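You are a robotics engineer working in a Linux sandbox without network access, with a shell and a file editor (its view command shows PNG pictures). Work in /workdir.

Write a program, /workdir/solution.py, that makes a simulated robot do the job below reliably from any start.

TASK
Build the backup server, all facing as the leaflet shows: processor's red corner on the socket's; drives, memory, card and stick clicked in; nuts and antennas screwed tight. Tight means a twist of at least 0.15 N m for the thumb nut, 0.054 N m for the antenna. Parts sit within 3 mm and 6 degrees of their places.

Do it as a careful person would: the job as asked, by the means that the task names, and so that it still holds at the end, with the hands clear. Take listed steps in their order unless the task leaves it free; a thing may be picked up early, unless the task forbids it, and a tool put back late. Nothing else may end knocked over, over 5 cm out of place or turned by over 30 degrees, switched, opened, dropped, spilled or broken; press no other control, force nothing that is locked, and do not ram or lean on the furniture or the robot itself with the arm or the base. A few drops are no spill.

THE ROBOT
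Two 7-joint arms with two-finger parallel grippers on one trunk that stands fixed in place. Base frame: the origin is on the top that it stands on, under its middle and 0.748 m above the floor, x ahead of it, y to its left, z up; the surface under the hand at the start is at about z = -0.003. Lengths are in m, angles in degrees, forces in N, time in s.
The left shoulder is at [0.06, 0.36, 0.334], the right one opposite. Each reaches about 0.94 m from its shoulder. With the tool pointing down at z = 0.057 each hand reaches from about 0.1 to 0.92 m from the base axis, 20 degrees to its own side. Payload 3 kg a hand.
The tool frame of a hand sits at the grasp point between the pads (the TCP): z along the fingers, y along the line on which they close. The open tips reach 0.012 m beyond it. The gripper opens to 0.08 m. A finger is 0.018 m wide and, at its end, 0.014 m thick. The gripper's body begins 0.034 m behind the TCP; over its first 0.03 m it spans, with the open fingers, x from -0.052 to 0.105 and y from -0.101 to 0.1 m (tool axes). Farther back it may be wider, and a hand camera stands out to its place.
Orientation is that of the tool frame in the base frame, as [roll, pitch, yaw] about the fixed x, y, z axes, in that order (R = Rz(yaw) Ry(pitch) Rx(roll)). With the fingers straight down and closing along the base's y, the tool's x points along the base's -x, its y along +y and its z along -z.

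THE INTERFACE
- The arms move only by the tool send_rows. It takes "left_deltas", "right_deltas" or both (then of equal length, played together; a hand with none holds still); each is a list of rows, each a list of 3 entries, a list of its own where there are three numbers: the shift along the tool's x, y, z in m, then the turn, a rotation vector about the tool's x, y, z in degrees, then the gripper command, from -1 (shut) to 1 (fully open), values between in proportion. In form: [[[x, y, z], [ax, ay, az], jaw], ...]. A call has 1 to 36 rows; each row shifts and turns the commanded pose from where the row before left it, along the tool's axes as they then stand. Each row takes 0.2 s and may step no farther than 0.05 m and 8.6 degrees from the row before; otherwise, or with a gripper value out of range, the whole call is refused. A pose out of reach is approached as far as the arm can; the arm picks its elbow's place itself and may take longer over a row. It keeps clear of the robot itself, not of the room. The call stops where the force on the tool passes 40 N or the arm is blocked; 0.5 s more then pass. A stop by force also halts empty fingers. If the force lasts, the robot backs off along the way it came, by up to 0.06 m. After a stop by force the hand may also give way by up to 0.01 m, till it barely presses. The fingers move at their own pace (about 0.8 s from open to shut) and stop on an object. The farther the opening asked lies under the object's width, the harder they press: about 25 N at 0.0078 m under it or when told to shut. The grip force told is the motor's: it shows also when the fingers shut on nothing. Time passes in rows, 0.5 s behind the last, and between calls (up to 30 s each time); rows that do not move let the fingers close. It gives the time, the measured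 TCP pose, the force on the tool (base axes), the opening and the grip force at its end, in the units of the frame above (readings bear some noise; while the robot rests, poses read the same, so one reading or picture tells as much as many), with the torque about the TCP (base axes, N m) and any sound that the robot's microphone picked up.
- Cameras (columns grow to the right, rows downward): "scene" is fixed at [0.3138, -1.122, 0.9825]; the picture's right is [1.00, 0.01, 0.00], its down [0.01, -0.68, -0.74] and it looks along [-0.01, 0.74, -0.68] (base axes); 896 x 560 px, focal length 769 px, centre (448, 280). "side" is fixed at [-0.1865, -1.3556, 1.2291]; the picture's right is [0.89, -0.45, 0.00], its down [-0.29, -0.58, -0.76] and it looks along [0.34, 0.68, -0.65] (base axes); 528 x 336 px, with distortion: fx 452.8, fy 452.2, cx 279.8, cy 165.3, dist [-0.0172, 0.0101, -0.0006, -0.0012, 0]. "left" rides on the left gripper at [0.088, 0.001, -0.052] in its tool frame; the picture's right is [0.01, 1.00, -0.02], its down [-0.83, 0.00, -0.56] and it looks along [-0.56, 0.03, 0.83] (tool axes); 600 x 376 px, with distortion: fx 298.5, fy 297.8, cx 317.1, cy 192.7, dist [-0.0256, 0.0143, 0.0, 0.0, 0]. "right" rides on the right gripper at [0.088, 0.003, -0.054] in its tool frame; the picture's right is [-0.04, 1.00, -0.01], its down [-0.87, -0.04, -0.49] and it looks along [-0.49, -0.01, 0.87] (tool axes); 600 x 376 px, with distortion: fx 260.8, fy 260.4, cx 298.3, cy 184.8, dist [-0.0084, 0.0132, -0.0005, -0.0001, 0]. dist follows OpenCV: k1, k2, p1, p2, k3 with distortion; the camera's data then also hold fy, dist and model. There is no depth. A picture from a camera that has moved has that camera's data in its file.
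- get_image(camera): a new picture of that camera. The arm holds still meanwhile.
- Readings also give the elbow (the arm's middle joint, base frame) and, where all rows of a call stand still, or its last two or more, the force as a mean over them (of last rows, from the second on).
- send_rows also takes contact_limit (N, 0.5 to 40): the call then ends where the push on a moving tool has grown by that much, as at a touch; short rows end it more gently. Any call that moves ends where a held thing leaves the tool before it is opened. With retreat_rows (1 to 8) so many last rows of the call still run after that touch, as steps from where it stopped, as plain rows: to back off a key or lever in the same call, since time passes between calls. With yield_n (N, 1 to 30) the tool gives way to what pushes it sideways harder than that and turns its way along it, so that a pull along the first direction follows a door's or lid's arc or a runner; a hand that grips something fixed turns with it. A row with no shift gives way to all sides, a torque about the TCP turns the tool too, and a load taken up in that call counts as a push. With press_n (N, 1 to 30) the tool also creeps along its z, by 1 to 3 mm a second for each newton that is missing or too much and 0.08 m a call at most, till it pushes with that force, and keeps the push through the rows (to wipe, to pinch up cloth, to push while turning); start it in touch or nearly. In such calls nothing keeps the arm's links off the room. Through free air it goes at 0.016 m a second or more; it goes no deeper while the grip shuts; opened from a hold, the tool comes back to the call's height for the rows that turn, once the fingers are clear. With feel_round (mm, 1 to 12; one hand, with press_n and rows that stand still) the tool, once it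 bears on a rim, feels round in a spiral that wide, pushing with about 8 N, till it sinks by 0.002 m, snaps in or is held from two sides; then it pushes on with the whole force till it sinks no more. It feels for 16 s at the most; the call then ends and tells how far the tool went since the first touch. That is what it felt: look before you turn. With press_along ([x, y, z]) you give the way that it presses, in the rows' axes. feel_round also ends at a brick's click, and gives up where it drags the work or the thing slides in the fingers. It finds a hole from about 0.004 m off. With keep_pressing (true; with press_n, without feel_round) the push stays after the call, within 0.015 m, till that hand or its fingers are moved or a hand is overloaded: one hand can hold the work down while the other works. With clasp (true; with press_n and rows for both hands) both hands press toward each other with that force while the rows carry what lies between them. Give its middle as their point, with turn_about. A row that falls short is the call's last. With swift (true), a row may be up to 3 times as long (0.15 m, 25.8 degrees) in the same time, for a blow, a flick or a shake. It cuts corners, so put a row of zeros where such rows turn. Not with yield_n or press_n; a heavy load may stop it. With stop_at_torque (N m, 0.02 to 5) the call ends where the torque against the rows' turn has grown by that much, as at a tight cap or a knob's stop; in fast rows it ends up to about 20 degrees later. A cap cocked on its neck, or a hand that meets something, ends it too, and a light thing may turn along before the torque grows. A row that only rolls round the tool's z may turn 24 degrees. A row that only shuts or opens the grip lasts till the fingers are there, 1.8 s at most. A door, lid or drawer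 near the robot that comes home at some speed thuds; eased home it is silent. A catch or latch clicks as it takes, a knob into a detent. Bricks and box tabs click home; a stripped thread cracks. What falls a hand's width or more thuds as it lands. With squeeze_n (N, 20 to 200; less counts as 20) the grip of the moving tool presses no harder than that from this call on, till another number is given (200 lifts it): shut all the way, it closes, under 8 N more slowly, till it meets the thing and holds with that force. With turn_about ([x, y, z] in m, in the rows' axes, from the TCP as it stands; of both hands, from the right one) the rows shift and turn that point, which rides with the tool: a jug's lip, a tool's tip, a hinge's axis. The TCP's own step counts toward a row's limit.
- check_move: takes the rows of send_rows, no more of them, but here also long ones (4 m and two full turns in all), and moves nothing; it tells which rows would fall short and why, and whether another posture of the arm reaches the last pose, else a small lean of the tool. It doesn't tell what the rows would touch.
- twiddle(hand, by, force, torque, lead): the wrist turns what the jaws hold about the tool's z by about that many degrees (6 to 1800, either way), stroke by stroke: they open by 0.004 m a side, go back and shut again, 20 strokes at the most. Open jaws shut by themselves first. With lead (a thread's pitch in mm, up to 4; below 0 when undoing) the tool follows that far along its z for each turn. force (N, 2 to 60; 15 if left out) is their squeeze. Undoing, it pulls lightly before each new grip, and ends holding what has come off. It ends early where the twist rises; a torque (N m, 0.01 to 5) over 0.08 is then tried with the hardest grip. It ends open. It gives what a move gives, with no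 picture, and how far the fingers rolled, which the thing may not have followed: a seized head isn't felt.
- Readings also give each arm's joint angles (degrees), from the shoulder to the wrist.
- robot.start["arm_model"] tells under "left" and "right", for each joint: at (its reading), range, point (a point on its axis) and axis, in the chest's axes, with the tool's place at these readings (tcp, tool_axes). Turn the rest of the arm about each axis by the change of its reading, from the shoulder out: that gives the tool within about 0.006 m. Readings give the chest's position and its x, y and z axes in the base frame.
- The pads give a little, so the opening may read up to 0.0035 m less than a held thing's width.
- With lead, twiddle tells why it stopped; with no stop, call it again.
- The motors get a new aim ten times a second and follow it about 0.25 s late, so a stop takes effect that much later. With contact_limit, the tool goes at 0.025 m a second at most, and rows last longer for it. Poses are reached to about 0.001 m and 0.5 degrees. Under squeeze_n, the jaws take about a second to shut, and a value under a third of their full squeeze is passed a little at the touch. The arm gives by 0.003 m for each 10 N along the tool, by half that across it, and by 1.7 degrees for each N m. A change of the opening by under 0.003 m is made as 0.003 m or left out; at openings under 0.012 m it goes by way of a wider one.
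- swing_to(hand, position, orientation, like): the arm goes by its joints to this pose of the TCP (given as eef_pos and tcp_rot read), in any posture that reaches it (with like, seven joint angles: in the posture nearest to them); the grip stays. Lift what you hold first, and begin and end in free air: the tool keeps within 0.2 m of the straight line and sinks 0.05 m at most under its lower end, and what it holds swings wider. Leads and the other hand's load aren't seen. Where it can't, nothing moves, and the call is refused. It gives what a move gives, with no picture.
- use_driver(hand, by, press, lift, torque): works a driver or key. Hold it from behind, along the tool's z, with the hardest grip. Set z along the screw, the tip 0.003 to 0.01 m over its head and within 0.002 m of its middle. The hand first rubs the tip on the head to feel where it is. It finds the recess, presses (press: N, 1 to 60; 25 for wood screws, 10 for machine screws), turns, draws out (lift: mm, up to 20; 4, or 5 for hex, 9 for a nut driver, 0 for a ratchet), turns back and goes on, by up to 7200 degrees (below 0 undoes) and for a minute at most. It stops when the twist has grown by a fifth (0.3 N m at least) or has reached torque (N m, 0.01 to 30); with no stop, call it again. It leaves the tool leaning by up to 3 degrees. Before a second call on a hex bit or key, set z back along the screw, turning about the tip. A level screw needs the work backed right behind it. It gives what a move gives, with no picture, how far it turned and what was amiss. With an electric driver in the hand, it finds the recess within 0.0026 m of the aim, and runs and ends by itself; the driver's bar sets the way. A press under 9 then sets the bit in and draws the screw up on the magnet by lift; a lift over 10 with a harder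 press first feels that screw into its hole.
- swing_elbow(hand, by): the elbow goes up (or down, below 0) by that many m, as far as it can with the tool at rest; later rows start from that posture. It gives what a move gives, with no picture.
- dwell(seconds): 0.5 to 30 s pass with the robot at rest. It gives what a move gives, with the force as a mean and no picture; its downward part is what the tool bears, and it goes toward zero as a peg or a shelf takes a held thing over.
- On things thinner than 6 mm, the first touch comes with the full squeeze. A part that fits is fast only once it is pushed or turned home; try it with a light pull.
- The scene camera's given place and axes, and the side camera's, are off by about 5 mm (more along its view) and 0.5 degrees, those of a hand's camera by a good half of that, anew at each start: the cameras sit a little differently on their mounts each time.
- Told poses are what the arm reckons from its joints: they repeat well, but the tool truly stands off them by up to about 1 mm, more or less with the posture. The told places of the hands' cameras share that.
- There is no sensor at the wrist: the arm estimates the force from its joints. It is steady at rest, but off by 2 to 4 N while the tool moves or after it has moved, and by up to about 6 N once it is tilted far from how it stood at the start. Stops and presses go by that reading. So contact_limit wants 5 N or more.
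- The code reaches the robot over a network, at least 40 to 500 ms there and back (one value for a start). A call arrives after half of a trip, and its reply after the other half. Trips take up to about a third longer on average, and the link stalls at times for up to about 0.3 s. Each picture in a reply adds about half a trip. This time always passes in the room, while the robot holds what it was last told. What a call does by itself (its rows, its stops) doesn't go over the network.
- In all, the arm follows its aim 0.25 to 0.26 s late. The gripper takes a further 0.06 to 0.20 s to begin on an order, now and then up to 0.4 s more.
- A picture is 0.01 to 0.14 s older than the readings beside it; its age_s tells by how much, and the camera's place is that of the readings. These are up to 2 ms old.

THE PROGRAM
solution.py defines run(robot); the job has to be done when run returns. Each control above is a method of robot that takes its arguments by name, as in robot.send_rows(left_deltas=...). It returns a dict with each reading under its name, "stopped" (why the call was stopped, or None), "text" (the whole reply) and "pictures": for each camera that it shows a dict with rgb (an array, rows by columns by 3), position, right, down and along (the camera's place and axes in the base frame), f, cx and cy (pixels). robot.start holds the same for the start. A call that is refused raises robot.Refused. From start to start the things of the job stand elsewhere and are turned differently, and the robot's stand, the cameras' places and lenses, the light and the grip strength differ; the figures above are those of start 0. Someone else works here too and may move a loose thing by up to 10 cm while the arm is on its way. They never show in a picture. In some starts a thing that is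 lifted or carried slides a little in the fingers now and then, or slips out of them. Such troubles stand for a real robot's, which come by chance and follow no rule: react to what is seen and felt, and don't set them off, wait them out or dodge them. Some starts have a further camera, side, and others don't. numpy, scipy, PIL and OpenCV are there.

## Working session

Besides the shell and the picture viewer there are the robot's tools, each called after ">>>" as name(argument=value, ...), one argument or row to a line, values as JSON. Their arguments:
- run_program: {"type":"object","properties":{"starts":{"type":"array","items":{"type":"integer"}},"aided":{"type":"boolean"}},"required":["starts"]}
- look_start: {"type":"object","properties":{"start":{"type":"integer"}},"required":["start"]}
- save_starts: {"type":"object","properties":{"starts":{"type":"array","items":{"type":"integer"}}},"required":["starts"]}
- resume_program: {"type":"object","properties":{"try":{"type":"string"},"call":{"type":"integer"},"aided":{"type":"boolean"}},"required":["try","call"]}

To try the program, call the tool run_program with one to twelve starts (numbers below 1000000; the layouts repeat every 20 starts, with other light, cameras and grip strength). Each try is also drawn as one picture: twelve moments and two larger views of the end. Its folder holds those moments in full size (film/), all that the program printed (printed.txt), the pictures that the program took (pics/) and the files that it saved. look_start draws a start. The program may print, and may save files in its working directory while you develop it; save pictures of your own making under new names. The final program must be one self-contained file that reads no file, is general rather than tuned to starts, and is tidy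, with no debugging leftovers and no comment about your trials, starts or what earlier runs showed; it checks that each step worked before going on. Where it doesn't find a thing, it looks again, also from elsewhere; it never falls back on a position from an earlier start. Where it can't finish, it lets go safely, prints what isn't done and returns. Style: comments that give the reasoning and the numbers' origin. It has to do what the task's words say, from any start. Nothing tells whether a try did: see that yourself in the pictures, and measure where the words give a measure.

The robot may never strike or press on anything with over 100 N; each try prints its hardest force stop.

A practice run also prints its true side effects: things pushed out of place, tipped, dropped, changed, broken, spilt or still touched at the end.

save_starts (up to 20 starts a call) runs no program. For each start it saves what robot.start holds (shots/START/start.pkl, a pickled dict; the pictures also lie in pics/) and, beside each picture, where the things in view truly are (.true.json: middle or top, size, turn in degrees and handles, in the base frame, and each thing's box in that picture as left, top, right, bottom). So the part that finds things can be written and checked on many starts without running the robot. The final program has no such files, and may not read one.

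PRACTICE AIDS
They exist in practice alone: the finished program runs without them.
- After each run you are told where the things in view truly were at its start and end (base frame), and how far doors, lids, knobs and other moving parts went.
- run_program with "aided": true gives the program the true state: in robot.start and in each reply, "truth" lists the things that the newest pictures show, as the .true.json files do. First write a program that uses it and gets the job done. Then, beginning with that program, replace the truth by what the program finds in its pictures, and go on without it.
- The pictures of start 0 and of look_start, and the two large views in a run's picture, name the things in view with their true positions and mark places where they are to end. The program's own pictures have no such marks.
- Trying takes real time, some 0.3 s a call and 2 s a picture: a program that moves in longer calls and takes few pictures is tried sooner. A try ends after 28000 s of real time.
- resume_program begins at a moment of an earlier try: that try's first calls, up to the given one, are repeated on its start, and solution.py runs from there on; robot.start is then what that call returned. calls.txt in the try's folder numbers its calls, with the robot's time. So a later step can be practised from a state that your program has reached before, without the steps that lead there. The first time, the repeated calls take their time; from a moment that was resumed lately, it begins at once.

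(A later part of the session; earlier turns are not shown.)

```bash
cd /workdir && cat src/60_job*
```

```text
# ---------------------------------------------------------------------------------------------
# The job
# ---------------------------------------------------------------------------------------------

CLEAR_HEIGHT = 155          # over the tallest thing (an antenna on the server), wherever it may stand
GENTLE_STEP = 10            # a row's length near things: 50 mm/s, at which a late stop stays under 100 N
ATTEMPTS = 12


class Job:
    def __init__(self, robot):
        self.arms = [Arm(robot, 'left'), Arm(robot, 'right')]
        self.scene = Scene([arm.shoulder for arm in self.arms])
        self.working = None         # the one arm that is over the table
        self.grip = None            # while a part is in the hand
        self.taken_from = None

    # Getting about -----------------------------------------------------------------------------

    def park(self, arm):
        """Take the hand aside, and turn the narrow side of the shoulder to the work."""
        if apart(arm.aim, arm.aside).max() > 5:
            arm.follow(arm.route(arm.aim, arm.aside, arm.aside[2, 3]))
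        arm.swing(arm.aside, arm.posture(arm.aside, -45 * arm.side))

    def use(self, arm):
        """The hands do not keep clear of each other by themselves, so one works at a time."""
        if arm is not self.working:
            if self.working is not None:
                self.park(self.working)
            arm.swing(arm.aside)
            self.working = arm

    def moving(self, arm, pose, grip):
        """The hand at that pose, with what it carries."""
        if grip is None:
            return arm.hand(pose, arm.opening)
        return arm.hand(pose, grip.width) + [grip.part.body.at(pose @ inverse(grip.hold))]

    def clear_height(self, arm, pose, grip):
        """The height of the tool at which it and its load pass over everything but the leaflet."""
        return CLEAR_HEIGHT + pose[2, 3] - min(body.bottom for body in self.moving(arm, pose, grip))

    def way(self, arm, start, end, grip=None):
        """The lowest way that keeps 12 mm from everything, or else the one that keeps farthest."""
        def room(pose):
            return self.scene.room(self.moving(arm, pose, grip), grip and grip.part)

        def ways():
            if length((end - start)[:2, 3]) < 120:
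                yield [], arm.route(start, end), []
                lowest = max(start[2, 3], end[2, 3])
            else:
                lowest = max(self.clear_height(arm, pose, grip) for pose in (start, end))
            for height, straight in itertools.product(lowest + np.array([0, 40, 90, 150, 220]), (0, 50)):
                a, b = (shift(z=np.clip(height - pose[2, 3], 0, straight)) @ pose for pose in (start, end))
                yield [a] * bool(straight), arm.route(a, b, height), [end] * bool(straight)

        tried, enough = [], min(12, room(start) - 0.5, room(end) - 0.5)
        for up, across, down in ways():
            tried.append((up + across + down, min(map(room, across))))
            if tried[-1][1] > enough:
                break
        if best(tried)[1] < min(enough, 5): log('  TIGHT WAY', round(best(tried)[1], 1), round(enough, 1)) #dev
        return best(tried)[0]

    def go(self, arm, pose, step=ROW_SHIFT):
        self.use(arm)
        arm.move(self.way(arm, arm.aim, pose, self.grip), step)

    def untwist(self, onwards=None):
        """Swing into the plain posture, and on to over a further pose, high enough for the 50 mm that a swing may sink.

        Led by rows towards its shoulder or away from it, an arm twists, and from there it does not get far.
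        """
        arm, twisted = self.working, abs(self.working.joints[2]) > 50 or abs(self.working.joints[4]) > 70
        for more in (50, 120, 190) if twisted or onwards is not None else ():
            height = self.clear_height(arm, arm.aim, self.grip) + more
            here, there = (arm.eased(shift(z=max(height - pose[2, 3], 0)) @ pose)
                           for pose in (arm.aim, arm.aim if onwards is None else onwards))
            if all(self.scene.room(self.moving(arm, pose, self.grip), self.grip and self.grip.part) > 40
                   for pose in arm.route(here, there)[::-2]):
                before = np.round(arm.joints) #dev
                arm.follow(self.way(arm, arm.aim, here, self.grip), 3 * GENTLE_STEP)
                for pose in [here] * twisted + [there] * (onwards is not None):
                    arm.swing(pose)
                log('  untwist', more, before, np.round(arm.joints), quiet=abs(arm.joints[2]) < 50) #dev
                return

    def look_from(self, arm, poses):
        """A list with the picture from the first of the poses that is free and in reach, if any is."""
        self.use(arm)
        free = (pose for pose in poses if abs(arm.twist(pose)) < 155
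                and self.scene.room(self.moving(arm, pose, self.grip), self.grip and self.grip.part) > 18)
        for pose in itertools.islice(free, 10):
            way = self.way(arm, arm.aim, pose, self.grip)
            if arm.reaches(way):
                arm.follow(way)
                return [self.look(arm)]
        log('  no viewpoint') #dev
        return []

    # Looking -----------------------------------------------------------------------------------

    def look(self, arm):
        view = arm.look()
        if self.grip is not None:
            self.grip.part.body = self.grip.part.body.at(arm.pose @ inverse(self.grip.hold))
            view.load = [self.grip.part.body]
        return view

    def sweep(self, arm, xs, ys):
        """Pictures from over a grid of places; higher ahead, where the leaflet stands 260 mm tall."""
        places = [(x, y) for row, y in enumerate(ys) for x in xs[::-1 if row % 2 else 1]]
        return [view for x, y in places for view in self.look_from(
            arm, (arm.viewpoint(np.array([x, y, max(340, 200 + 0.45 * x)]), 0, 0, (380 - x) / 20 - more)
                  for more in (0, 15, 30)))]

    def sweep_table(self):
        return [view for arm in sorted(self.arms, key=lambda arm: arm is not self.working)
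                for view in self.sweep(arm, (230, 370, 490), arm.side * np.array([440, 270, 100]))]

    def survey(self):
        """Find the server, measure the cameras' mounts on it, and find the parts."""
        scene = self.scene
        views = self.sweep_table()
        scene.server = find_server(views)
        leaflet = find_leaflet(views, scene.server.pose[2, 3])
        scene.fixed.append(leaflet.at(shift(x=-5) @ leaflet.pose))      # it is known no better than that
        middle, around = scene.server.middle, []
        for arm in sorted(self.arms, key=lambda arm: arm is not self.working):
            bearing = np.degrees(np.arctan2(*(middle - arm.shoulder)[1::-1]))
            for twist, slant, distance in ((0, 0, 280), (75, 20, 260), (-10, 38, 240), (-90, 20, 260), (-175, 40, 240)):
                around += self.look_from(arm, (arm.viewpoint(middle, distance + more, bearing + arm.side * twist,
                                                             slant + (30 - slant) * more / 100) for more in (0, 40, 80)))
        around += [view for view in views if view.sees(scene.server.corners).mean() > 0.9]
        for ways in (leeway(4, 8, 0.3, 1.5), leeway(0.7, 1, 0.1, 0.2)):
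            scene.server = calibrate(scene.server, around, ways)
        scene.table = scene.server.pose[2, 3]
        balance(scene.server, around)
        log('server', six(scene.server.pose), scene.server.scale, len(around), 'leaflet', six(leaflet.pose)); dump_cal(self) #dev
        scene.ground, scene.first_views = find_ground(views, scene.server), views
        scene.find_missing(views, WORK_AREA)
        scene.first_found = [part.body for part in scene.parts if part.body]

    def look_again(self, part):
        """Look for a part round the place where it was last, and then over the whole table."""
        if part.last_seen is not None:
            x, y = np.clip(part.last_seen[0], 260, 440), part.last_seen[1]
            views = self.sweep(self.arms[int(y < 0)], (x - 70, x + 70), (y - 90, y, y + 90))
            self.scene.find_missing(views, area_round(part.last_seen, 170), anywhere=True)
        if part.body is None:
            self.scene.find_missing(self.sweep_table(), WORK_AREA, anywhere=True)
        if part.body is None:
            raise Trouble('it is nowhere to be seen')

    def close_views(self, grip, leaving=False):
        """Two near pictures of a part: one from about where the grip comes, one at a wide angle to it."""
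        arm, tool, views = grip.arm, grip.tool, []
        arm.opening = WIDEST
        aims = [tool, arm.eased(tool_pose(tool[:3, 3], heading_of(tool)), 0.8)]
        aims = aims[:1] if apart(*aims)[1] < 4 else aims
        for angles in [(80, -80, 55, -55, 115, -115), (0, 20, -20, 180)][::-1 if leaving else 1]:
            poses = [(0.5 * back + 0.4 * abs(abs(angle) - angles[0]), aim @ turn(z=angle) @ shift(z=-back))
                     for aim in aims for angle in angles for back in (65, 100, 135, 175)]
            poses.sort(key=lambda pair: pair[0] + arm.effort(pair[1]))
            views += self.look_from(arm, (pose for _, pose in poses))
        return self.broadside_views(grip, views) + views

    def broadside_views(self, grip, views):
        """A further picture of a plate's face, if those given do not tell its front from its back."""
        arm, kind, body, others = grip.arm, grip.part.kind, grip.part.body, self.scene.bodies(grip.part)
        if kind not in (CARD, DRIVE) or lean_of(body.pose) > 20 or self.scene.other_hand or abs(
                front_shown(kind, body, views, others) - front_shown(kind, body.spun(180), views, others)) > 0.2:
            return []
        log('  broadside', quiet=True) #dev
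        poses = [arm.viewpoint(body.world(kind.front[0]).mean(0), distance, yaw_of(body.pose) + side + aside, slant)
                 for distance in (190, 260) for side in (90, -90) for aside in (0, 30, -30) for slant in (35, 45)]
        return self.look_from(arm, sorted(poses, key=arm.effort))

    def track_server(self, views):
        """Follow the server's small shifts. False if the last picture does not show it where it was."""
        scene, held = self.scene, self.grip and self.grip.part
        before, fits = scene.server.at(shift(z=scene.table - scene.server.pose[2, 3]) @ scene.server.pose), []
        for doubt in (0.3, 1.5):
            scene.put_server(before)
            scene.put_server(fit(before, views, leeway(doubt, 0.1, 0, 0.4 * doubt), scene.bodies(before, held), 150)[0])
            leap = length(scene.server.corners - before.corners).max() > 2      # less likely than a false fit
            fits.append((scene.server, scene.support(views[-1], held) - 0.08 * leap))
        server, score = best(fits)
        log('  server', len(views), six(inverse(before.pose) @ server.pose), [round(f[1], 2) for f in fits], quiet=score > .42 and apart(before.pose, server.pose).max() < 1.5) #dev
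        scene.put_server(server if score > 0.35 else before)
        return score > 0.35

    def find_server_again(self, arm):
        scene = self.scene
        x, y = np.clip(scene.server.middle[0], 280, 400), scene.server.middle[1]
        views = self.sweep(arm, (x - 70, x + 70), (y - 110, y + 110, y))
        server = scene.server.at(find_server(views).pose)
        server.pose[2, 3] = scene.table
        fits = []
        for start in (scene.server, server):
            scene.put_server(start)
            fits.append(fit(start, views, leeway(4, 0.1, 0, 2), scene.bodies(start, self.grip and self.grip.part), 200))
        scene.put_server(best(fits)[0])
        log('  SERVER AGAIN', six(scene.server.pose), [round(f[1], 2) for f in fits]) #dev

    def measure_near(self, part, views):
        """The part as near pictures show it, or None if they do not show it where it was."""
        scene, kind, before = self.scene, part.kind, part.body
        others, area = scene.bodies(part), area_round(before.middle, before.shape.radius + 20)
        (body, score), enough = scene.measure(faced(kind, before, views, others), views, others, 1.2, True), 0.4
        for attitudes in (UPRIGHT, kind.fallen):
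            for start, _ in scene.search(kind, views, area, others, attitudes):
                if length(start.middle - before.middle) < 15:
                    other, enough = scene.measure(start, views, others, 1.2, True), 0.27    # its colour is there
                    body, score = other if other[1] > score + 0.02 else (body, score)
            if score > 0.45 and lean_of(before.pose) < 45:
                break
        self.note = round(score, 2), enough, round(lean_of(body.pose)) #dev
        if score < enough:
            return None
        if lean_of(body.pose) < 8:                              # it leans in its slot, and the fingers will right it
            body = scene.settled(body)
        angle = yaw_of(inverse(body.pose) @ before.pose)        # of its like faces, keep the one that was planned with
        alike = 180 if lean_of(body.pose) > 45 else 90 if kind is PROCESSOR else min(kind.period, 180)
        return faced(kind, body.at(body.pose @ turn(z=angle - wrap(angle, alike))), views, others)

    def has_left(self, part, views):
        """Whether the pictures show enough of a part's place to tell that it is not there."""
        hiding = self.scene.bodies(part)
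        if sum(edges.share.sum() for edges in edges_of(part.body, views, hiding, 1)) < 40:
            return False
        return fit(part.body, views, leeway(2, 5, 1, 3), hiding, 100)[1] < 0.25

    def locate(self, part, views):
        """Measure a part in near pictures. False if it or a neighbour is not where it was."""
        scene, before = self.scene, part.body
        body = self.measure_near(part, views)
        part.body = body or before
        log('  located', len(views), six(inverse(before.pose) @ part.body.pose), *self.note, true_error(part), faced.note if part.kind.front else '', quiet=self.note[0] > .42 and true_error.size < 1.4 and len(views) > 1 and not self.note[2]) #dev
        gone = [other for other in scene.parts if other is not part and other.body and other.seat is None
                and other.body.gap(before) < 120 and self.has_left(other, views)] + [part] * (body is None)
        for other in gone:
            log('  MOVED', other.kind.name, true_error(other)) #dev
            scene.refuted += [(other.kind, other.body.middle)] * (other is part)
            other.lose()
        for other in gone:
            if other.body is None:
                self.look_again(other)
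        return not gone and (apart(before.pose, part.body.pose) < (12, 16)).all()

    # Taking a part -----------------------------------------------------------------------------

    def in_reach(self, grip, *onwards):
        """Whether the arm can take the part where it is, and carry it to a further pose of the part."""
< truncated lines 258-442 >
...erver.pose
                self.find_server_again(arm)
                if apart(before, self.scene.server.pose).max() > 3:
                    raise Trouble('the server is not where it was')
                self.go(arm, self.over_seat(height), step)

    def enter(self):
        """Get the part into the mouth of its seat.

        The play is some 0.3 mm a side, and camera and arm are good to 0.5 mm. So the part is set down
        lightly, and where it bears on the rim it is lifted and set down a little beside, in the order
        of a sunflower's seeds. Nothing is dragged over the rim.
        """
        grip, arm, kind = self.grip, self.grip.arm, self.grip.part.kind
        rim = expected = (kind.rim - kind.floor) * self.scene.server.scale
        self.bring(rim)
        seed, height, probes, depth = 0, rim + 6, [], 0.55 * kind.mouth
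        notes = [] #dev
        for count in range(45):
            beside = 0.45 * np.sqrt(seed) * np.array([np.cos(2.4 * count), np.sin(2.4 * count)])
            if probes and min(probes)[0] < rim - depth:         # as the rim has turned out, that one was in
                beside, probes = min(probes)[1:], []
            arm.move([shift(z=max(height, rim) + 4 - self.off_seat()[2, 3]) @ arm.pose,
                      self.over_seat(max(height, rim) + 4, beside)], 4)
            arm.feel_to(self.over_seat(rim - min(kind.mouth + 0.8, 4.5), beside), 1.6, 14)
            height = self.off_seat()[2, 3]
            notes.append(np.r_[self.off_seat()[:2, 3], height - expected].round(1)) #dev
            if height < rim - depth or 'snap' in arm.heard:
                log('  entered', len(notes), *notes[:-1][:2], notes[-1], quiet=len(notes) < 3) #dev
                grip.hold = shift(*self.off_seat()[:2, 3], rim - expected) @ grip.hold
                grip.part.seat, grip.part.turned = grip.seat, 0
                return
            probes.append((height, *beside))
            seed = 0 if height > rim + 1.5 or count == 12 else seed + 1
            rim = max(rim, height)                              # the part may have slid down in the fingers
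        log('  not entered', *notes[:8]) #dev
        raise Trouble('it does not enter its seat')

    def lower(self):
        """Lower the part in its seat till it bears."""
        for height, step in ((10, 4), (-1.5, 1.6)):
            if self.off_seat()[2, 3] > height + 2:
                self.grip.arm.feel_to(shift(z=height - self.off_seat()[2, 3]) @ self.grip.arm.aim, step, 12)

    def push_home(self):
        """Push no harder than it takes: catches want 5 to 25 N. True if it feels and sounds like home."""
        arm, kind = self.grip.arm, self.grip.part.kind
        hardest, stalled, snapped = 32 if kind.clicks else 20 if kind is CELL else 0, 0, 0
        notes = [] #dev
        for _ in range(30):
            height, force = self.off_seat()[2, 3], arm.force
            snapped += 'snap' in arm.heard                      # it takes up to 2 mm before the part is down
            home = snapped > 2 or height < 0.8 and (snapped > 0 or not kind.clicks)
            stalled = stalled + 1 if length(force) > max(hardest, 12) else 0
            notes.append((round(height, 1), round(force[2]))) #dev
            bears = (arm.pose - arm.aim)[2, 3] > 1.2 and force[2] > 4
            if bears and (home or not hardest) or stalled > 3 or height < -5:       # the last: it slides in the fingers
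                break
            # A millimetre more is 3 to 6 N. The arm bends aside under a push; 0.1 mm a newton undoes most of that.
            aside = 0.1 * (force[:2] - force[:2].clip(-2, 2))
            arm.lean_on(shift(*aside, 0 if stalled else -1) @ arm.aim)
        log('  pushed', len(notes), *notes[:-1][-2:], notes[-1], force[:2], six(self.off_seat()), arm.heard, quiet=len(notes) < 12 and abs(height) < 1.2) #dev
        arm.lean_on(shift(z=(arm.pose - arm.aim)[2, 3] - 0.3) @ arm.aim)
        return home and abs(height) < 1.5 and kind is not PROCESSOR     # its socket is too shallow to go by feel

    def widest_stroke(self):
        """The pose from which the wrist has room for the widest stroke round the screwed part, and its angle."""
        arm, grip = self.grip.arm, self.grip
        now = arm.twist(arm.aim)
        for first, angle in [*((first, 180) for first in (90, 130, 50)),
                             *((first, 90) for first in (45, 90, 0, 135, -45)), (now + 20, 40)]:
            twists = np.r_[np.linspace(now, first, 12), np.linspace(first, first - angle, 12)]
            poses = [arm.aim @ turn(z=now - twist) for twist in twists]
            if all(self.scene.room(arm.hand(pose, grip.width + 9), grip.part) > 2 for pose in poses) and arm.reaches(poses):
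                break
        log('  stroke', round(first), angle, round(now), quiet=angle == 180) #dev
        return poses[11], angle

    def wind_back(self, start, opening):
        """Each stroke starts from the same place, or the light server would be walked over the table."""
        arm = self.grip.arm
        arm.set_jaws(opening)
        arm.roll(arm.twist(arm.aim) - arm.twist(start))
        arm.move([shift(z=(arm.aim - start)[2, 3] - min(self.off_seat()[2, 3] + 1, 0)) @ start])

    def run_down(self, start, angle):
        """Screw the part on till shortly before it bears."""
        arm, part = self.grip.arm, self.grip.part
        while part.turned + angle / 2 < part.kind.thread * part.body.scale:
            self.wind_back(start, self.grip.width + 9 if part.turned else 0)    # held till its thread has caught
            arm.set_jaws(0)
            if arm.width < self.grip.width / 2:
                raise Trouble('it has left its thread')
            arm.roll(angle, PITCH)
            part.turned += angle
        show(self, 'run down') #dev

    def tighten(self, start, angle):
        """Turn on till the twist has twice reached two thirds more than asked for: the arm only estimates it.

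        True if the part first ran on freely, as it does on a thread that has been met squarely.
        """
        arm, asked = self.grip.arm, self.grip.part.kind.tight
        torque, reached, rolled = asked * 5 / 3, 0, 0
        while rolled < 3000 and torque > 1.1 * asked:
            self.wind_back(start, self.grip.width + 9)
            arm.unfold_wrist()
            stopped = arm.call('twiddle', hand=arm.name, by=min(angle, 120), force=60, lead=PITCH, torque=torque)
            show(self, 'twiddle') #dev
            if not stopped:
                reached, rolled = 0, rolled + min(angle, 120)
            elif 'torque asked for' in stopped:
                reached += 1
            elif 'slip' in stopped:                             # a weak grip does not get that far
                torque *= 0.9
            else:
                raise Trouble(stopped)
            if reached == 2:
                return rolled > 0
        raise Trouble('it did not come tight')

    def let_go(self):
        grip, arm, part = self.grip, self.grip.arm, self.grip.part
        part.body = part.body.at(arm.pose @ inverse(grip.hold))
        if part.seat is not None:
            part.seat = grip.seat @ shift(z=max(self.off_seat()[2, 3], 0))
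            self.scene.put_server(self.scene.server)
        self.grip = None
        arm.set_jaws(grip.width + 6)
        arm.rise(length(grip.lift) + 25)

    def inspect(self, grip):
        """See from two sides how the part sits. True if it is inside the task's 3 mm and 6 degrees."""
        part, scene, kind = grip.part, self.scene, grip.part.kind
        views = self.close_views(grip, leaving=True)
        if not self.track_server(views):
            self.find_server_again(grip.arm)
            views = self.close_views(grip)
        home, others = part.body.at(scene.server.pose @ grip.seat), scene.bodies(part)
        starts = [body if 'snap' in grip.arm.heard else faced(kind, body, views, others) for body in (home, part.body)]
        close, loose = (best(fit(body, views, ways, others) for body in starts)
                        for ways in (leeway(0.4, 0.4, 0.3, 0.5), leeway(1, 2, 2, 1)))
        seen, score = loose if loose[1] > close[1] + 0.08 else close      # a loose fit always finds a little more
        off, angle = seen.middle - home.middle, lean_of(seen.pose) if kind.tight else apart(seen.pose, home.pose)[1]
        log('  seated', off.round(1), round(angle, 1), round(score, 2), 'true', true_error(part, home), quiet=length(off) < 1.2 and angle < 2 and score > .4 and true_error.size < 1.5) #dev
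        if score < 0.25:
            part.lose()
        elif length(off) < 2.5 and angle < (6 if kind.clicks else 4.5):     # a plate leans by its slot's play
            return True
        elif (kind.clicks or kind.tight) and length(off[:2]) < 3 and angle < 20:
            part.seat = grip.seat @ shift(z=max(off[2], 0))
            scene.put_server(scene.server)
        else:
            part.body, part.seat = seen, None       # it is lifted and set in anew
        return False

    def open_pose(self):
        """A pose in which the held part lies level in the open, and for which the hand has room."""
        scene, grip, arm = self.scene, self.grip, self.grip.arm
        body = scene.settled(grip.part.body.at(self.taken_from))
        body = body.at(shift(*scene.open_place(arm.shoulder) - body.middle[:2], scene.table - body.bottom) @ body.pose)
        log('  open place', body.middle.round()) #dev
        return min((body.spun(angle).pose for angle in range(0, 360, 30)), key=lambda pose: arm.effort(pose @ grip.hold)
                   - 10 * scene.room(self.moving(arm, shift(z=MAT) @ pose @ grip.hold, grip), grip.part))

    def put_down(self, pose):
        """Set the held part down in that pose, or on whatever is there."""
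        arm, tool = self.grip.arm, pose @ self.grip.hold
        self.go(arm, shift(z=HOLDER_TOP + 5) @ tool, 2 * GENTLE_STEP)
        arm.feel_to(shift(z=-2) @ tool, 2, 10)
        self.let_go()

    # The whole ---------------------------------------------------------------------------------

    def install(self, part, seats, loosely):
        again = part.seat is not None
        if self.grip is None:
            (self.take_in_seat if again else self.take)(part, seats)
        if not again:
            self.untwist()
            if self.grip.seat is None:
                self.hand_over(seats)
            self.enter()
        grip, kind = self.grip, part.kind
        self.lower()
        if kind.tight and lean_of(grip.arm.aim) < 178.5:        # it waits on its post for an upright hand
            self.let_go()
            return self.install(part, seats, loosely)
        if kind.tight:
            self.push_home()
            stroke = self.widest_stroke()
            self.run_down(*stroke)
            sure = loosely or self.tighten(*stroke)
        else:
            sure = loosely or self.push_home()
        self.let_go()
        if not sure and not (self.inspect(grip) and (again or 'snap' in grip.arm.heard or not kind.clicks)):
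            raise Trouble('it is not home')
        if not loosely:
            part.seat, part.home = grip.seat, True
            self.scene.put_server(self.scene.server)

    def recover(self):
        """After a trouble, get the hand into free air and find out what has become of its part."""
        arm, grip = self.working, self.grip
        if arm is None:
            return
        arm.follow([arm.pose])
        if grip is not None and arm.width < grip.width / 2:
            off = self.off_seat() if grip.seat is not None else shift(x=np.inf)
            if length(off[:2, 3]) < 6:
                grip.part.seat = grip.seat          # it may have dropped into its seat
            else:
                grip.part.body, self.grip = grip.part.body.at(arm.pose @ inverse(grip.hold)), None
                grip.part.lose()
        if self.grip is not None and grip.part.seat is not None:
            self.let_go()
            self.inspect(grip)
        elif arm.aim[2, 3] < CLEAR_HEIGHT:
            if self.grip is None:
                arm.set_jaws(max(arm.opening, arm.width + 6))
            arm.rise(40)

    def fill(self, kind, place, loosely=False):
        """Get a part of that kind home at the place. The one nearest to the robot goes first, while there is room."""
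        scene, part, held = self.scene, None, 0
        seats = [scene.seat(kind, place, angle) for angle in range(0, 360, kind.period)]
        for attempt in range(ATTEMPTS):
            try:
                if attempt:
                    self.recover()
                    held = held + 1 if self.grip else 0
                    if held == 2 or held and self.grip.part is not part:
                        self.put_down(self.taken_from)
                free = [other for other in scene.parts if other.kind is kind and (other.seat is None or other.sits_at(place))]
                part = min(free, key=lambda other: (other.seat is None, other.passed_over, other is not part,
                                                    other.body.middle[0] if other.body else 0))
                log('==', kind.name, part.body and part.body.middle.round(), '%ds' % REC.t) #dev
                return self.install(part, seats, loosely)
            except Trouble as trouble:
                why = trouble
                log('  TROUBLE', str(trouble)[:80]) #dev
            except Exception: log(__import__('traceback').format_exc()[-700:]); why = 'CRASH'; break #dev
        raise Trouble(f'{kind.name}: {why}')

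    def build(self):
        """Do the leaflet's steps in their order."""
        for arm in self.arms:
            arm.follow([shift(z=max(340 - arm.aim[2, 3], 0)) @ arm.aim])
        for arm in sorted(self.arms, key=lambda arm: -arm.side * arm.aim[1, 3]):
            self.park(arm)
        self.survey()
        for kind in LEAFLET_ORDER:
            if kind is NUT:         # the fan overhangs the fins: one nut alone, once tight, would lever it up
                self.fill(kind, kind.places[-1], loosely=True)
            for place in kind.places:
                try: self.fill(kind, place); continue #dev
                except Trouble as trouble: log('GIVEN UP', trouble); self.leave_off(); continue #dev
                self.fill(kind, place)

    def leave_off(self):
        """Set down what is still in the hand, and take the hand away."""
        for step in (self.recover, lambda: self.grip and self.put_down(self.taken_from),
                     lambda: self.working and self.park(self.working)):
            try:
                step()
            except Trouble as trouble:
                print('While leaving off:', trouble)


def run(robot):
    robot = start_log(robot) #dev
    job = Job(robot)
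    try:
        job.build()
    except Trouble as trouble:
        print('Stopped:', trouble)
    job.leave_off()
    left = [part.kind.name for part in job.scene.parts if not part.home]
    print('Not done: ' + ', '.join(left) if left else 'The server is built.')
```

```bash
cd /workdir && sed -n 255,446p src/60_job.py
```

```text
    def in_reach(self, grip, *onwards):
        """Whether the arm can take the part where it is, and carry it to a further pose of the part."""
        arm = grip.arm
        self.use(arm)
        poses = arm.route(arm.aim, grip.tool, self.clear_height(arm, grip.tool, None))
        for pose in onwards:
            poses += arm.route(grip.tool, pose @ grip.hold, self.clear_height(arm, grip.tool, grip))
        return arm.reaches(poses)

    def takers(self, giving_arm, part, seats):
        arms = [arm for arm in self.arms if arm is not giving_arm]
        grips = sorted(grips_from_top(arms, part, seats, self.scene.server), key=lambda grip: grip.cost)
        cheapest = {}                                           # of the seats that one hold can go to
        for grip in grips:
            if grip.cost < 170 and grip.hold.tobytes() not in cheapest and fits_at_seat(grip, self.scene):
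                cheapest[grip.hold.tobytes()] = grip
        return list(cheapest.values())

    def grip_to_seat(self, arms, part, seats):
        """The easiest grip that takes the part straight to one of the seats, if there is any."""
        scene, beyond = self.scene, set()
        grips = (grip for grip in with_room(grips_from_top(arms, part, seats, scene.server), scene)
                 if (grip.arm, grip.hold.tobytes()) not in beyond and fits_at_seat(grip, scene))
        for grip in itertools.islice(grips, 60):
            log('  option', grip.note, grip.arm.name, 'w', round(grip.width), 'lean', round(180 - lean_of(grip.tool)), 'along', round(grip.hold[0, 3]), quiet=grip.note[0] < 70) #dev
            if not self.in_reach(grip):
                beyond.add((grip.arm, grip.hold.tobytes()))
            elif self.in_reach(grip, scene.server.pose @ grip.seat):
                return grip
        return None

    def grip_to_hand(self, arms, part, seats):
        """The easiest grip that takes the part to the other hand, if there is any."""
        takers = {arm: self.takers(arm, part, seats) for arm in arms}
        for grip in itertools.islice(with_room(grips_from_above(arms, part), self.scene), 120):
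            if any(self.in_reach(grip, pose) for _, pose in meetings(grip, takers[grip.arm])[:2]):
                log('  pick', grip.note, grip.arm.name, 'w', round(grip.width), 'lean', round(180 - lean_of(grip.tool)), six(grip.hold)) #dev
                return grip
        return None

    def grip_to_table(self, arms, part):
        """The easiest grip of all: the part can be set down in the open, and taken anew there."""
        grips = itertools.islice(with_room(grips_from_above(arms, part), self.scene), 30)
        return next(filter(self.in_reach, grips), None)

    def make_room(self, part):
        """The tall drives may keep the hands off a part. Stand one in a bay, to be clicked in when its turn comes."""
        drives = [other for other in self.scene.parts if other.kind is DRIVE]
        if part.kind is DRIVE or not any(drive.body and drive.seat is None
                                         and length(drive.body.middle - part.body.middle) < 200 for drive in drives):
            return False
        log('  MAKE ROOM') #dev
        self.fill(DRIVE, [bay for bay in BAYS if not any(drive.sits_at(bay) for drive in drives)][-1], loosely=True)
        return True

    def choose(self, part, seats):
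        while True:
            if part.body is None:
                self.look_again(part)
            self.untwist()
            arms = sorted(self.arms, key=lambda arm: arm is not self.working)
            grip = self.grip_to_seat(arms, part, seats) if lean_of(part.body.pose) < 50 else None
            if grip is None and part.seat is None:
                if lean_of(part.body.pose) < 8 and self.make_room(part):
                    continue
                grip = self.grip_to_hand(arms, part, seats)
                if grip is None and self.make_room(part):
                    continue
                grip = grip or self.grip_to_table(arms, part)
            if grip is None:
                part.passed_over += 1
                raise Trouble('no hand gets at it')
            return grip

    def approach(self, grip):
        grip.arm.set_jaws(grip.opening)
        self.go(grip.arm, grip.hover, GENTLE_STEP)

    def close_on(self, grip):
        """From the hover, go over the part and shut the fingers."""
        arm, part = grip.arm, grip.part
        part.missed.append(grip.tool)                           # till it is known to have worked
        touched = arm.feel_to(grip.tool, 4, 15)
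        if apart(arm.pose, grip.tool)[0] > 2.5:
            raise Trouble('the fingers met something' if touched else 'the hand fell short')
        held = inverse(arm.pose) @ part.body.pose
        arm.set_jaws(0)
        log('  width', round(arm.width, 1), round(grip.width, 1), arm.reply[arm.name + '_grasp_force'], arm.force, quiet=abs(arm.width - grip.width + 1) < 1.5) #dev
        if not max(grip.width - 5, 0.9) < arm.width < grip.width + 2.5:         # the pads give by up to 3.5 mm
            if part.seat is not None and arm.width < grip.width / 2:
                part.lose()
            raise Trouble('the fingers did not close on it')
        part.missed.pop()
        # Closing has centred the part between the pads and laid it flat against them.
        across = (held @ grip.hold)[:3, 1]
        held = nudged(held, np.r_[0, -(held @ grip.hold)[1, 3], 0, np.degrees(np.cross(across, [0, 1, 0]))], np.zeros(3))
        grip.hold, grip.width, self.grip, arm.heard = inverse(held), arm.width, grip, ''

    def lift_out(self):
        """Draw the part out of its holder, twisting it to and fro: if it jammed, the light mat would come along."""
        arm, shape = self.grip.arm, self.grip.part.kind.shape
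        twist = min(4.5, np.degrees(0.8 / shape.high[0]))       # its ends move by a little more than the slot's play
        steps = [(0, 0, 0.6 * row, 0, 0, twist * np.sin(row * np.pi / 3)) for row in range(1, 25)] + [(0, 0, 24, 0, 0, 0)]
        arm.move([nudged(arm.aim, np.array(step), self.grip.part.body.middle) for step in steps], 2.5)

    def take_in_seat(self, part, seats):
        grip = self.choose(part, [min(seats, key=lambda seat: apart(seat, part.seat)[1])])
        self.approach(grip)
        if not self.track_server([grip.arm.look()]):
            self.find_server_again(grip.arm)
        self.approach(grip)
        self.close_on(grip)

    def take(self, part, seats):
        for _ in range(4):
            grip = self.choose(part, seats)
            if length(grip.arm.wrist(grip.tool)) < NEAREST + 20:
                self.untwist(grip.tool)
            views = self.close_views(grip)
            if not views or self.locate(part, views):
                break
        else:
            raise Trouble('its place stays in doubt')
        self.approach(grip)
        score = fit(part.body, [grip.arm.look()], leeway(0.7, 0.5, 1.5, 1), self.scene.bodies(part))[1]
        log('  pre', round(score, 2), true_error(part), quiet=score > .38 and true_error.size < 1.6) #dev
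        if score < 0.3:                                         # someone may have moved it just now
            views = self.close_views(grip)
            if views and not self.locate(part, views):
                raise Trouble('it was moved')
            self.approach(grip)
        self.close_on(grip)
        self.taken_from = part.body.pose
        self.lift_out()

    def hand_over(self, seats):
        """Hold the part out to the other hand, which looks at it and takes it by its top."""
        giver, scene = self.grip, self.scene
        part, other = giver.part, self.arms[giver.arm is self.arms[0]]
        other.swing(other.aside)
        for taker, pose in meetings(giver, self.takers(giver.arm, part, seats))[:12]:
            if all(grip.arm.reaches(grip.arm.route(grip.arm.aim, pose @ grip.hold, MEETING_PLACE[2] + 20))
                   for grip in (giver, taker)):
                break
        else:
            self.park(other)
            self.put_down(self.open_pose())
            raise Trouble('no hand gets it to its seat')
        log('  meeting', round(taker.width), six(taker.hold), six(pose)) #dev
        self.go(giver.arm, pose @ giver.hold, 2 * GENTLE_STEP)
        part.body = part.body.at(giver.arm.pose @ inverse(giver.hold))
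        self.grip, self.working, scene.other_hand = None, taker.arm, giver.hand(part.body.pose, giver.width)
        try:
            views = self.close_views(taker)
            body, score = fit(part.body, views, leeway_about(giver.tool, part.body, (2, 1, 2, 1, 4, 1)),
                              scene.other_hand, 200)
            log('  offered', len(views), six(inverse(part.body.pose) @ body.pose), round(score, 2), true_error(part, body)) #dev
            if score < 0.25:
                raise Trouble('it is not seen in the fingers')
            part.body = body
            self.approach(taker)
            self.close_on(taker)
        finally:
            keeper, leaver = (taker, giver) if self.grip else (giver, taker)
            self.grip, self.working, scene.other_hand = keeper, keeper.arm, []
            leaver.arm.set_jaws(leaver.width + 8)
            leaver.arm.follow([leaver.arm.aim @ shift(z=-110)], GENTLE_STEP)
            self.park(leaver.arm)

    # Putting it in -----------------------------------------------------------------------------

    def over_seat(self, height, beside=(0, 0)):
        """The tool's pose with the part that far over its home."""
        return self.scene.server.pose @ self.grip.seat @ shift(*beside, height) @ self.grip.hold

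    def off_seat(self):
        """Where the held part is, seen from its home."""
        return inverse(self.scene.server.pose @ self.grip.seat) @ self.grip.arm.pose @ inverse(self.grip.hold)

    def bring(self, rim):
        """Carry the part over its seat, and see that the server is still there before going lower."""
        arm, views = self.grip.arm, []
        for height, step in ((CLEAR_HEIGHT - self.grip.seat[2, 3], 3 * GENTLE_STEP), (rim + 16, GENTLE_STEP)):
            self.go(arm, self.over_seat(height), step)
            views.append(self.look(arm))
            if not self.track_server(views):
                before = self.scene.server.pose
                self.find_server_again(arm)
                if apart(before, self.scene.server.pose).max() > 3:
                    raise Trouble('the server is not where it was')
                self.go(arm, self.over_seat(height), step)
```

```bash
cd /workdir && cat src/50_arm.py src/55_grip.py
```

```text
# ---------------------------------------------------------------------------------------------
# An arm
# ---------------------------------------------------------------------------------------------

ROW_SHIFT, ROW_TURN, ROW_ROLL = 45.0, 8.0, 23.0      # a little inside the interface's limits
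ROWS_A_CALL, WIDEST = 36, 80.0
WRIST_BEHIND_TCP, WRIST_CRANK = 207.0, 88.0          # from the arm's model
NEAREST = 320.0                                      # of the wrist to the shoulder; the elbow ends at 300
EASY_STRETCH, FULL_STRETCH = 690.0, 718.0            # from the shoulder to the forearm's end
OTHER_SHOULDER = 215.0                               # nearer to it, the wrist meets the other arm
TWIST_MIDDLE = -45.0                                 # the last joint runs from -209 to 119


class Trouble(Exception):
    """Something did not go as planned; the text says what."""


def tool_pose(place, heading=0.0, pitch=0.0):
    """Fingers down. At heading 0 the camera is on the robot's side; a pitch below 0 lifts it."""
    return shift(*place) @ turn(z=heading) @ turn(y=180 - pitch)


def heading_of(pose):
    """The tool's turn about the vertical, apart from its lean."""
    return np.degrees(np.arctan2(-pose[0, 1] - pose[1, 0], pose[1, 1] - pose[0, 0]))


def line(start, end, step=ROW_SHIFT):
    way, roll = end[:3, 3] - start[:3, 3], rotvec(inverse(start) @ end)
    count = int(max(length(way) / step, length(roll) / (ROW_TURN if length(roll[:2]) > 1e-6 else ROW_ROLL))) + 1
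    return [shift(*way * k / count) @ start @ turn(*roll * k / count) for k in range(1, count + 1)]


class Arm:
    def __init__(self, robot, name):
        self.robot, self.name = robot, name
        self.side = 1 if name == 'left' else -1
        self.reply = robot.start
        self.shoulder = 1000 * (np.array(robot.start['chest position']) + robot.start['arm_model'][name]['point'][0])
        self.aside = tool_pose((260, self.side * 690, 340), self.side * 60)
        self.opening, self.heard = WIDEST, ''
        self.aim, self.trust = self.pose, 1
        self.mount = Mount()
        self.look()                                     # tells where the camera sits

    @property
    def pose(self):
        pose = shift(*1000 * np.array(self.reply[self.name + '_eef_pos']))
        pose[:3, :3] = Rotation.from_euler('xyz', self.reply[self.name + '_tcp_rot'], degrees=True).as_matrix()
        return pose

    @property
    def width(self):
        return 1000 * self.reply[self.name + '_gripper_width']

    @property
    def force(self):
        return np.array(self.reply[self.name + '_force'])

    @property
    def joints(self):
        return self.reply[self.name + '_joint angles']

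    def call(self, control, **arguments):
        """Use a control. Gives the reason if it was stopped."""
        try:
            self.reply = getattr(self.robot, control)(**arguments)
        except self.robot.Refused as refusal:
            raise Trouble(str(refusal)) from refusal
        self.heard += str(self.reply.get('heard') or '')
        if control != 'send_rows' or self.reply['stopped']:
            self.aim, self.trust = self.pose, 0
        if self.reply['stopped'] and 'asked' not in self.reply['stopped'] or self.reply.get('heard') and 'snap' not in self.reply['heard']: log('  STOP', str(self.reply['stopped'])[:110], self.reply.get('heard'), self.pose[:3, 3].round()) #dev
        return self.reply['stopped']

    def correct_aim(self):
        """Rows start from the commanded pose, which is not told; a free hand stands at it.

        The joints move in least steps, so one reading is some 0.3 mm off, and several are averaged.
        """
        off = inverse(self.aim) @ self.pose
        self.trust = 1 if (apart(self.aim, self.pose) > (2.5, 1.2)).any() else min(self.trust + 1, 4)
        self.aim = self.aim @ shift(*off[:3, 3] / self.trust) @ turn(*rotvec(off) / self.trust)

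    def rows(self, poses, start):
        """One row for each pose, rounded as the robot rounds them so that no error adds up."""
        rows = []
        for pose in poses:
            step = inverse(start) @ pose
            move, roll = step[:3, 3].round(1), rotvec(step).round(1)
            rows.append([(move / 1000).tolist(), roll.tolist(), 2 * self.opening / WIDEST - 1])
            start = start @ shift(*move) @ turn(*roll)
        return rows, start

    def follow(self, poses, step=ROW_SHIFT, free=True, **options):
        """Go through the poses on straight lines. Gives the reason if the arm was stopped."""
        poses = [pose for a, b in zip([self.aim] + poses, poses) for pose in line(a, b, step)]
        for first in range(0, len(poses), ROWS_A_CALL):
            if first and (apart(self.aim, poses[first - 1]) > (4, 0.5)).any():
                return 'the hand fell short'
            rows, aim = self.rows(poses[first:first + ROWS_A_CALL], self.aim)
            stopped = self.call('send_rows', **{self.name + '_deltas': rows}, **options)
            if stopped:
                return stopped
            self.aim = aim
            if free:
                self.correct_aim()
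        return None

    def move(self, poses, step=ROW_SHIFT):
        """Go through free air, and make sure of the arrival."""
        for way in (poses, poses[-1:]):
            stopped = self.follow(way, step)
            off = apart(self.pose, poses[-1]).max()
            if stopped or off > 15:
                break
            if off < 2.5:
                return
        raise Trouble(stopped or 'the hand fell short')

    def rise(self, height):
        """Go straight up; leaning outwards and at last by the joints, if the arm is in its own way."""
        above = shift(z=height) @ self.aim
        for pose in (above, self.eased(above)):
            self.follow([pose], 6)
            if apart(self.pose, pose).max() < 15:
                return
        self.swing(pose, self.joints)

    def roll(self, angle, lead=0.0):
        """Turn about the tool's z, and follow a thread of that lead."""
        stopped = self.follow([self.aim @ shift(z=lead * part / 360) @ turn(z=part) for part in (angle / 2, angle)],
                              free=False)
        if stopped:
            raise Trouble(stopped)

    def feel_to(self, pose, step, limit):
        """Go straight towards the pose till the push has grown by the limit (N). True at a touch."""
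        way = unit((pose - self.aim)[:3, 3])
        stopped = self.follow([pose], step, free=False, contact_limit=limit)
        if stopped and 'the force on the tool' not in stopped:      # a hard touch may pass 40 N for a moment
            raise Trouble(stopped)
        if stopped and 'as was asked' in stopped:                   # the commanded pose stays on the line
            self.aim, self.trust = shift(*way * (way @ (self.pose - pose)[:3, 3])) @ pose, 1
        return bool(stopped)

    def lean_on(self, pose):
        """Aim at a pose beyond a touch: the arm gives like a spring."""
        stopped = self.follow([pose, pose], 2, free=False)
        if stopped:
            raise Trouble(stopped)

    def posture(self, pose, shoulder=None):
        """Joint angles to aim at: the elbow up, where it has most room, or else the shoulder at that bearing."""
        bearing = float(np.degrees(self.polar(pose)[0]))
        shoulder = bearing if shoulder is None else shoulder
        return [-self.side * shoulder, -20, -self.side * (bearing - shoulder), 140, 0, 60,
                float(TWIST_MIDDLE + self.side * self.twist(pose))]

    def swing(self, pose, like=None):
        """Go there by the joints. False, with nothing moved, if the robot finds no way."""
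        angles = Rotation.from_matrix(pose[:3, :3]).as_euler('xyz', degrees=True)
        try:
            self.call('swing_to', hand=self.name, position=(pose[:3, 3] / 1000).tolist(), orientation=angles.tolist(),
                      like=list(like or self.posture(pose)))
        except Trouble:
            log('  NO SWING', np.round(self.joints)) #dev
            return False
        return True

    def unfold_wrist(self):
        """With the hand folded close to the forearm, twiddle jerks by some mm; a lower elbow opens the wrist."""
        if self.joints[5] < 20:
            self.call('swing_elbow', hand=self.name, by=-0.035)
            log('  elbow', np.round(self.joints), quiet=True) #dev

    def set_jaws(self, opening):
        self.opening = min(opening, WIDEST)
        self.follow([self.aim], free=False)

    def polar(self, pose):
        """A pose as bearing and distance from the shoulder, height, unwrapped heading and lean."""
        place, wrist = pose[:3, 3] - self.shoulder, self.wrist(pose)
        middle = np.degrees(np.arctan2(wrist[1], wrist[0])) + self.side * TWIST_MIDDLE
        heading = middle + wrap(heading_of(pose) - middle)
        lean = rotvec(pose @ inverse(tool_pose(place, heading)))
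        return np.r_[np.arctan2(place[1], place[0]), length(place[:2]), pose[2, 3], heading, lean]

    def wrist(self, pose):
        return (pose[:3, 3] - WRIST_BEHIND_TCP * pose[:3, 2] - self.shoulder)[:2]

    def twist(self, pose):
        """About how far the last joint is from the middle of its range."""
        return wrap(heading_of(pose) - np.degrees(np.arctan2(*self.wrist(pose)[::-1])) - self.side * TWIST_MIDDLE)

    def stretch(self, pose):
        """The distance from the shoulder to the forearm's end, which is cranked off the tool's axis."""
        x, y, z = apply(inverse(pose), self.shoulder)
        return np.hypot(np.hypot(x, y) - WRIST_CRANK, z + WRIST_BEHIND_TCP)

    def strain(self, pose):
        """The level shift that would bring the wrist into easy reach, and clear of the other arm."""
        own = self.wrist(pose)
        other = own + (0, 2 * self.shoulder[1])
        return (unit(own) * (max(NEAREST - length(own), 0) - max(self.stretch(pose) - EASY_STRETCH, 0))
                + unit(other) * max(OTHER_SHOULDER - length(other), 0))

    def effort(self, pose):
        """A cost that grows towards the limits of elbow and last joint."""
        if self.stretch(pose) > FULL_STRETCH:
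            return np.inf
        distance, twist = length(self.wrist(pose)), abs(self.twist(pose))
        return (2 * length(self.strain(pose)) + 3 * max(0, 285 - distance)
                + 0.02 * distance + 0.03 * twist + 2 * max(0, twist - 130))

    def eased(self, pose, part=1.0):
        """The pose with the tool leant about the TCP so that the wrist is in easy reach."""
        strain = self.strain(pose)
        lean = part * np.degrees(np.arcsin(min(length(strain) / WRIST_BEHIND_TCP, 0.7)))
        return nudged(pose, np.r_[0, 0, 0, lean * np.cross(UP, np.r_[unit(strain), 0])], pose[:3, 3])

    def route(self, start, end, height=0.0):
        """Up to that height at least, round the shoulder (turning as the last joint allows), and down."""
        a, b = self.polar(start), self.polar(end)
        corners = [a, *(np.r_[over[:2], max(over[2], height), over[3:]] for over in (a, b)), b]
        poses = []
        for one, other in zip(corners, corners[1:]):
            change = other - one
            way = length([change[0] * max(a[1], b[1]), change[1], change[2]])
            count = int(np.ceil(max(way / ROW_SHIFT, length(change[3:]) / ROW_TURN) * 1.02 - 1e-3))
            for bearing, distance, z, heading, *lean in np.linspace(one, other, count + 1)[1:]:
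                place = np.r_[self.shoulder[:2] + distance * np.array([np.cos(bearing), np.sin(bearing)]), z]
                away = min(length(place - pose[:3, 3]) for pose in (start, end))
                poses.append(self.eased(shift(*place) @ turn(*lean) @ tool_pose((0, 0, 0), heading), min(away / 60, 1)))
        return poses or [end]

    def reaches(self, poses):
        """Whether the arm can go through the poses from where it is."""
        picked = [poses[i] for i in sorted(set(np.linspace(len(poses) - 1, 0, ROWS_A_CALL).round().astype(int)))]
        try:
            reply = self.robot.check_move(**{self.name + '_deltas': self.rows(picked, self.aim)[0]})
        except self.robot.Refused:
            return False
        return 'fall short' not in reply['text']

    def hand(self, pose, opening):
        return [Body(PALM, pose), Body(CAMERA, pose @ self.mount.pose)] + fingers(pose, opening)

    def look(self):
        return View(self.robot.get_image(camera=self.name)['pictures'][self.name], self.mount, self.pose, self.width)

    def viewpoint(self, target, distance, heading, slant):
        """The tool's pose whose camera looks at the target, `slant` degrees off straight down."""
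        camera = self.mount.pose
        pose = tool_pose((0, 0, 0), heading, slant - np.degrees(np.arctan2(-camera[0, 2], camera[2, 2])))
        return shift(*target - apply(pose @ camera, [0, 0, distance])) @ pose



# ---------------------------------------------------------------------------------------------
# Ways to hold a part
# ---------------------------------------------------------------------------------------------

BETWEEN_PADS = lattice(np.linspace(-8, 8, 7), np.arange(-45, 45.1, 0.25), (-4, 2, 8, 10, 11.5))
SIDES = [turn(), turn(x=180), turn(x=90), turn(x=-90), turn(y=90), turn(y=-90)]
MEETING_PLACE = (380, 0, 330)       # in easy reach of both hands, and over the leaflet's top
HOPELESS = 400                      # of an arm's effort


@dataclass(eq=False)
class Grip:
    """A hand on a part, in the part's frame."""

    arm: Arm
    part: Part
    hold: np.ndarray                # the tool's pose
    lift: np.ndarray                # the shift that takes the fingers off it
    width: float
    opening: float
    cost: float
    seat: np.ndarray = None         # where it goes in the server's frame; None if to the other hand

    @property
    def tool(self):
        return self.part.body.pose @ self.hold

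    @property
    def hover(self):
        return self.part.body.pose @ shift(*self.lift) @ self.hold

    def hand(self, pose, opening):
        return self.arm.hand(pose @ self.hold, opening)


def grips_at(arms, part, base, headings, pitches, cost=0.0):
    """The grips that have the fingertips at `base`, a pose in the part's frame with z towards the hand."""
    body = part.body.at(np.eye(4))
    clear = apply(inverse(base), body.corners)[:, 2].max() + 10
    for heading, pitch in itertools.product(headings, pitches):
        over_tips = TIP * np.cos(np.radians(pitch)) + 9 * abs(np.sin(np.radians(pitch)))
        tool = tool_pose((0, 0, over_tips), heading, pitch)
        met = BETWEEN_PADS[body.distance(apply(base @ tool, BETWEEN_PADS)) < 0.1, 1]
        if len(met) and np.ptp(met) < WIDEST - 5:
            tool, width = tool @ shift(y=(met.min() + met.max()) / 2), np.ptp(met)
            # Taken by its ends, a plate is centred where its slot leaves least play; the cell's rim is round.
            poor = 25 * (part.kind.clicks and width < 12) + 50 * (part.kind is CELL and width > 12)
            for arm in arms:
                yield Grip(arm, part, base @ tool, clear * base[:3, 2], width, min(width + 12, WIDEST),
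                           cost + 1.2 * abs(pitch) + poor)


def grips_from_top(arms, part, seats, server):
    """The grips with which a part can go into one of the seats; at need higher up, or off a plate's middle."""
    kind, seated = part.kind, part.seat is not None
    plate = kind in (MEMORY, CARD, DRIVE)
    for more, along in itertools.product((0, 3, 7)[:2 + plate], (0, -8, 8, -16, 16) if plate else (0,)):
        headings = (0, 180) if along else range(0, 360, kind.headings)
        pitches = [0] if kind.tight and seated else range(-60, 61, 15 if kind.tight else 10 if along else 5)
        base = shift(along, 0, kind.tips * server.scale + more)
        cost = 150 * more / (kind.shape.high[2] - kind.tips) + 4 * abs(along)
        for grip, seat in itertools.product(grips_at(arms, part, base, headings, pitches, cost), seats):
            tool = server.pose @ seat @ grip.hold
            regrip = bool(kind.tight) and lean_of(tool) < 179       # the wrist screws only about its own axis
            folded = bool(kind.tight) * max(420 - length(grip.arm.wrist(tool)), 0)
            yield replace(grip, seat=seat, cost=grip.cost + grip.arm.effort(tool) + 90 * regrip + 0.2 * folded)


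def grips_from_above(arms, part):
    """The grips that pick a part up however it lies, some off its middle to leave the other hand room."""
    body = part.body
    round_one = part.kind is (NUT if abs(body.pose[2, 2]) > 0.7 else CELL)     # as seen from above
    for side, across in itertools.product(SIDES, range(0, 180, 30 if round_one else 90)):
        if (body.pose @ side)[2, 2] > 0.6:
            frame = shift(*body.shape.middle * body.scale) @ side @ turn(z=across)
            long, _, high = np.ptp(apply(inverse(frame), body.shape.corners), axis=0)
            depth = min(high * body.scale - 0.3, 20) - high * body.scale / 2
            for along in np.arange(-30, 31, 7.5):               # at 7.5 a pad still covers a round part's middle
                if abs(along) < 0.48 * long:
                    yield from grips_at(arms, part, frame @ shift(along, 0, -depth), (0, 180), range(-45, 46, 15),
                                        0.5 * abs(along))


def with_room(grips, scene):
    """Those grips for which the hand has room where the part is, the easiest first."""
    def cost_of(grip):
        missed = sum((apart(grip.tool, tool) < (10, 25)).all() for tool in grip.part.missed)
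        return grip.cost + grip.arm.effort(grip.tool) + 20 * missed

    cramped, rooms = [], {}
    for cost, grip in sorted(((cost_of(grip), grip) for grip in grips), key=lambda pair: pair[0]):
        if cost > HOPELESS:
            break
        for grip.opening in (grip.opening, min(grip.width + 6, WIDEST)):
            key = grip.arm, grip.hold.tobytes(), grip.opening
            if key not in rooms:
                rooms[key] = scene.room(grip.hand(grip.part.body.pose, grip.opening), grip.part)
            grip.note = round(cost), round(rooms[key], 1) #dev
            if rooms[key] >= (3 if grip.part.seat is None else 1):      # the server is known more exactly
                yield grip
                break
        else:
            cramped += [grip] * int(rooms[key] > 0)
    yield from cramped


def fits_at_seat(grip, scene):
    """Whether the hand has 1.5 mm to spare at the seat; the fingertips alone may come lower than that."""
    hand = grip.hand(scene.server.pose @ grip.seat, grip.width + 5)
    return scene.room([one.at(shift(z=1.5 * (one.shape is FINGER)) @ one.pose) for one in hand], grip.part) > 1.5


def meetings(giver, takers):
    """Each (taker, the part's pose between the hands) that keeps the hands apart, the easiest first."""
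    def pose_for(taker, swivel):
        one, other = giver.hold[:3, 2], taker.hold[:3, 2]
        across = unit(other - one + 1e-3) * giver.arm.side      # each hand comes from its own side,
        ahead = unit(np.cross(across, -one - other + 0.05 * (giver.hold[:3, 0] + taker.hold[:3, 0] + 0.1)))
        pose = shift(*-giver.hold[:3, 3])                       # and both alike from above
        pose[:3] = np.array([ahead, across, np.cross(ahead, across)]) @ pose[:3]
        return shift(*MEETING_PLACE) @ turn(z=swivel) @ pose

    found = []
    for taker in takers:
        giving, taking = giver.hand(np.eye(4), giver.width + 3), taker.hand(np.eye(4), taker.width + 3)
        if giving[0].gap(taking[0]) > 4:
            gap = min(one.gap(other) for one in giving for other in taking)
            for pose in [pose_for(taker, swivel) for swivel in (0, 30, -30) if gap > 1.5]:
                effort = giver.arm.effort(pose @ giver.hold) + taker.arm.effort(pose @ taker.hold)
                found.append((taker.cost + effort - 4 * min(gap, 6), taker, pose))
    return [option[1:] for option in sorted(found, key=lambda option: option[0])]
```

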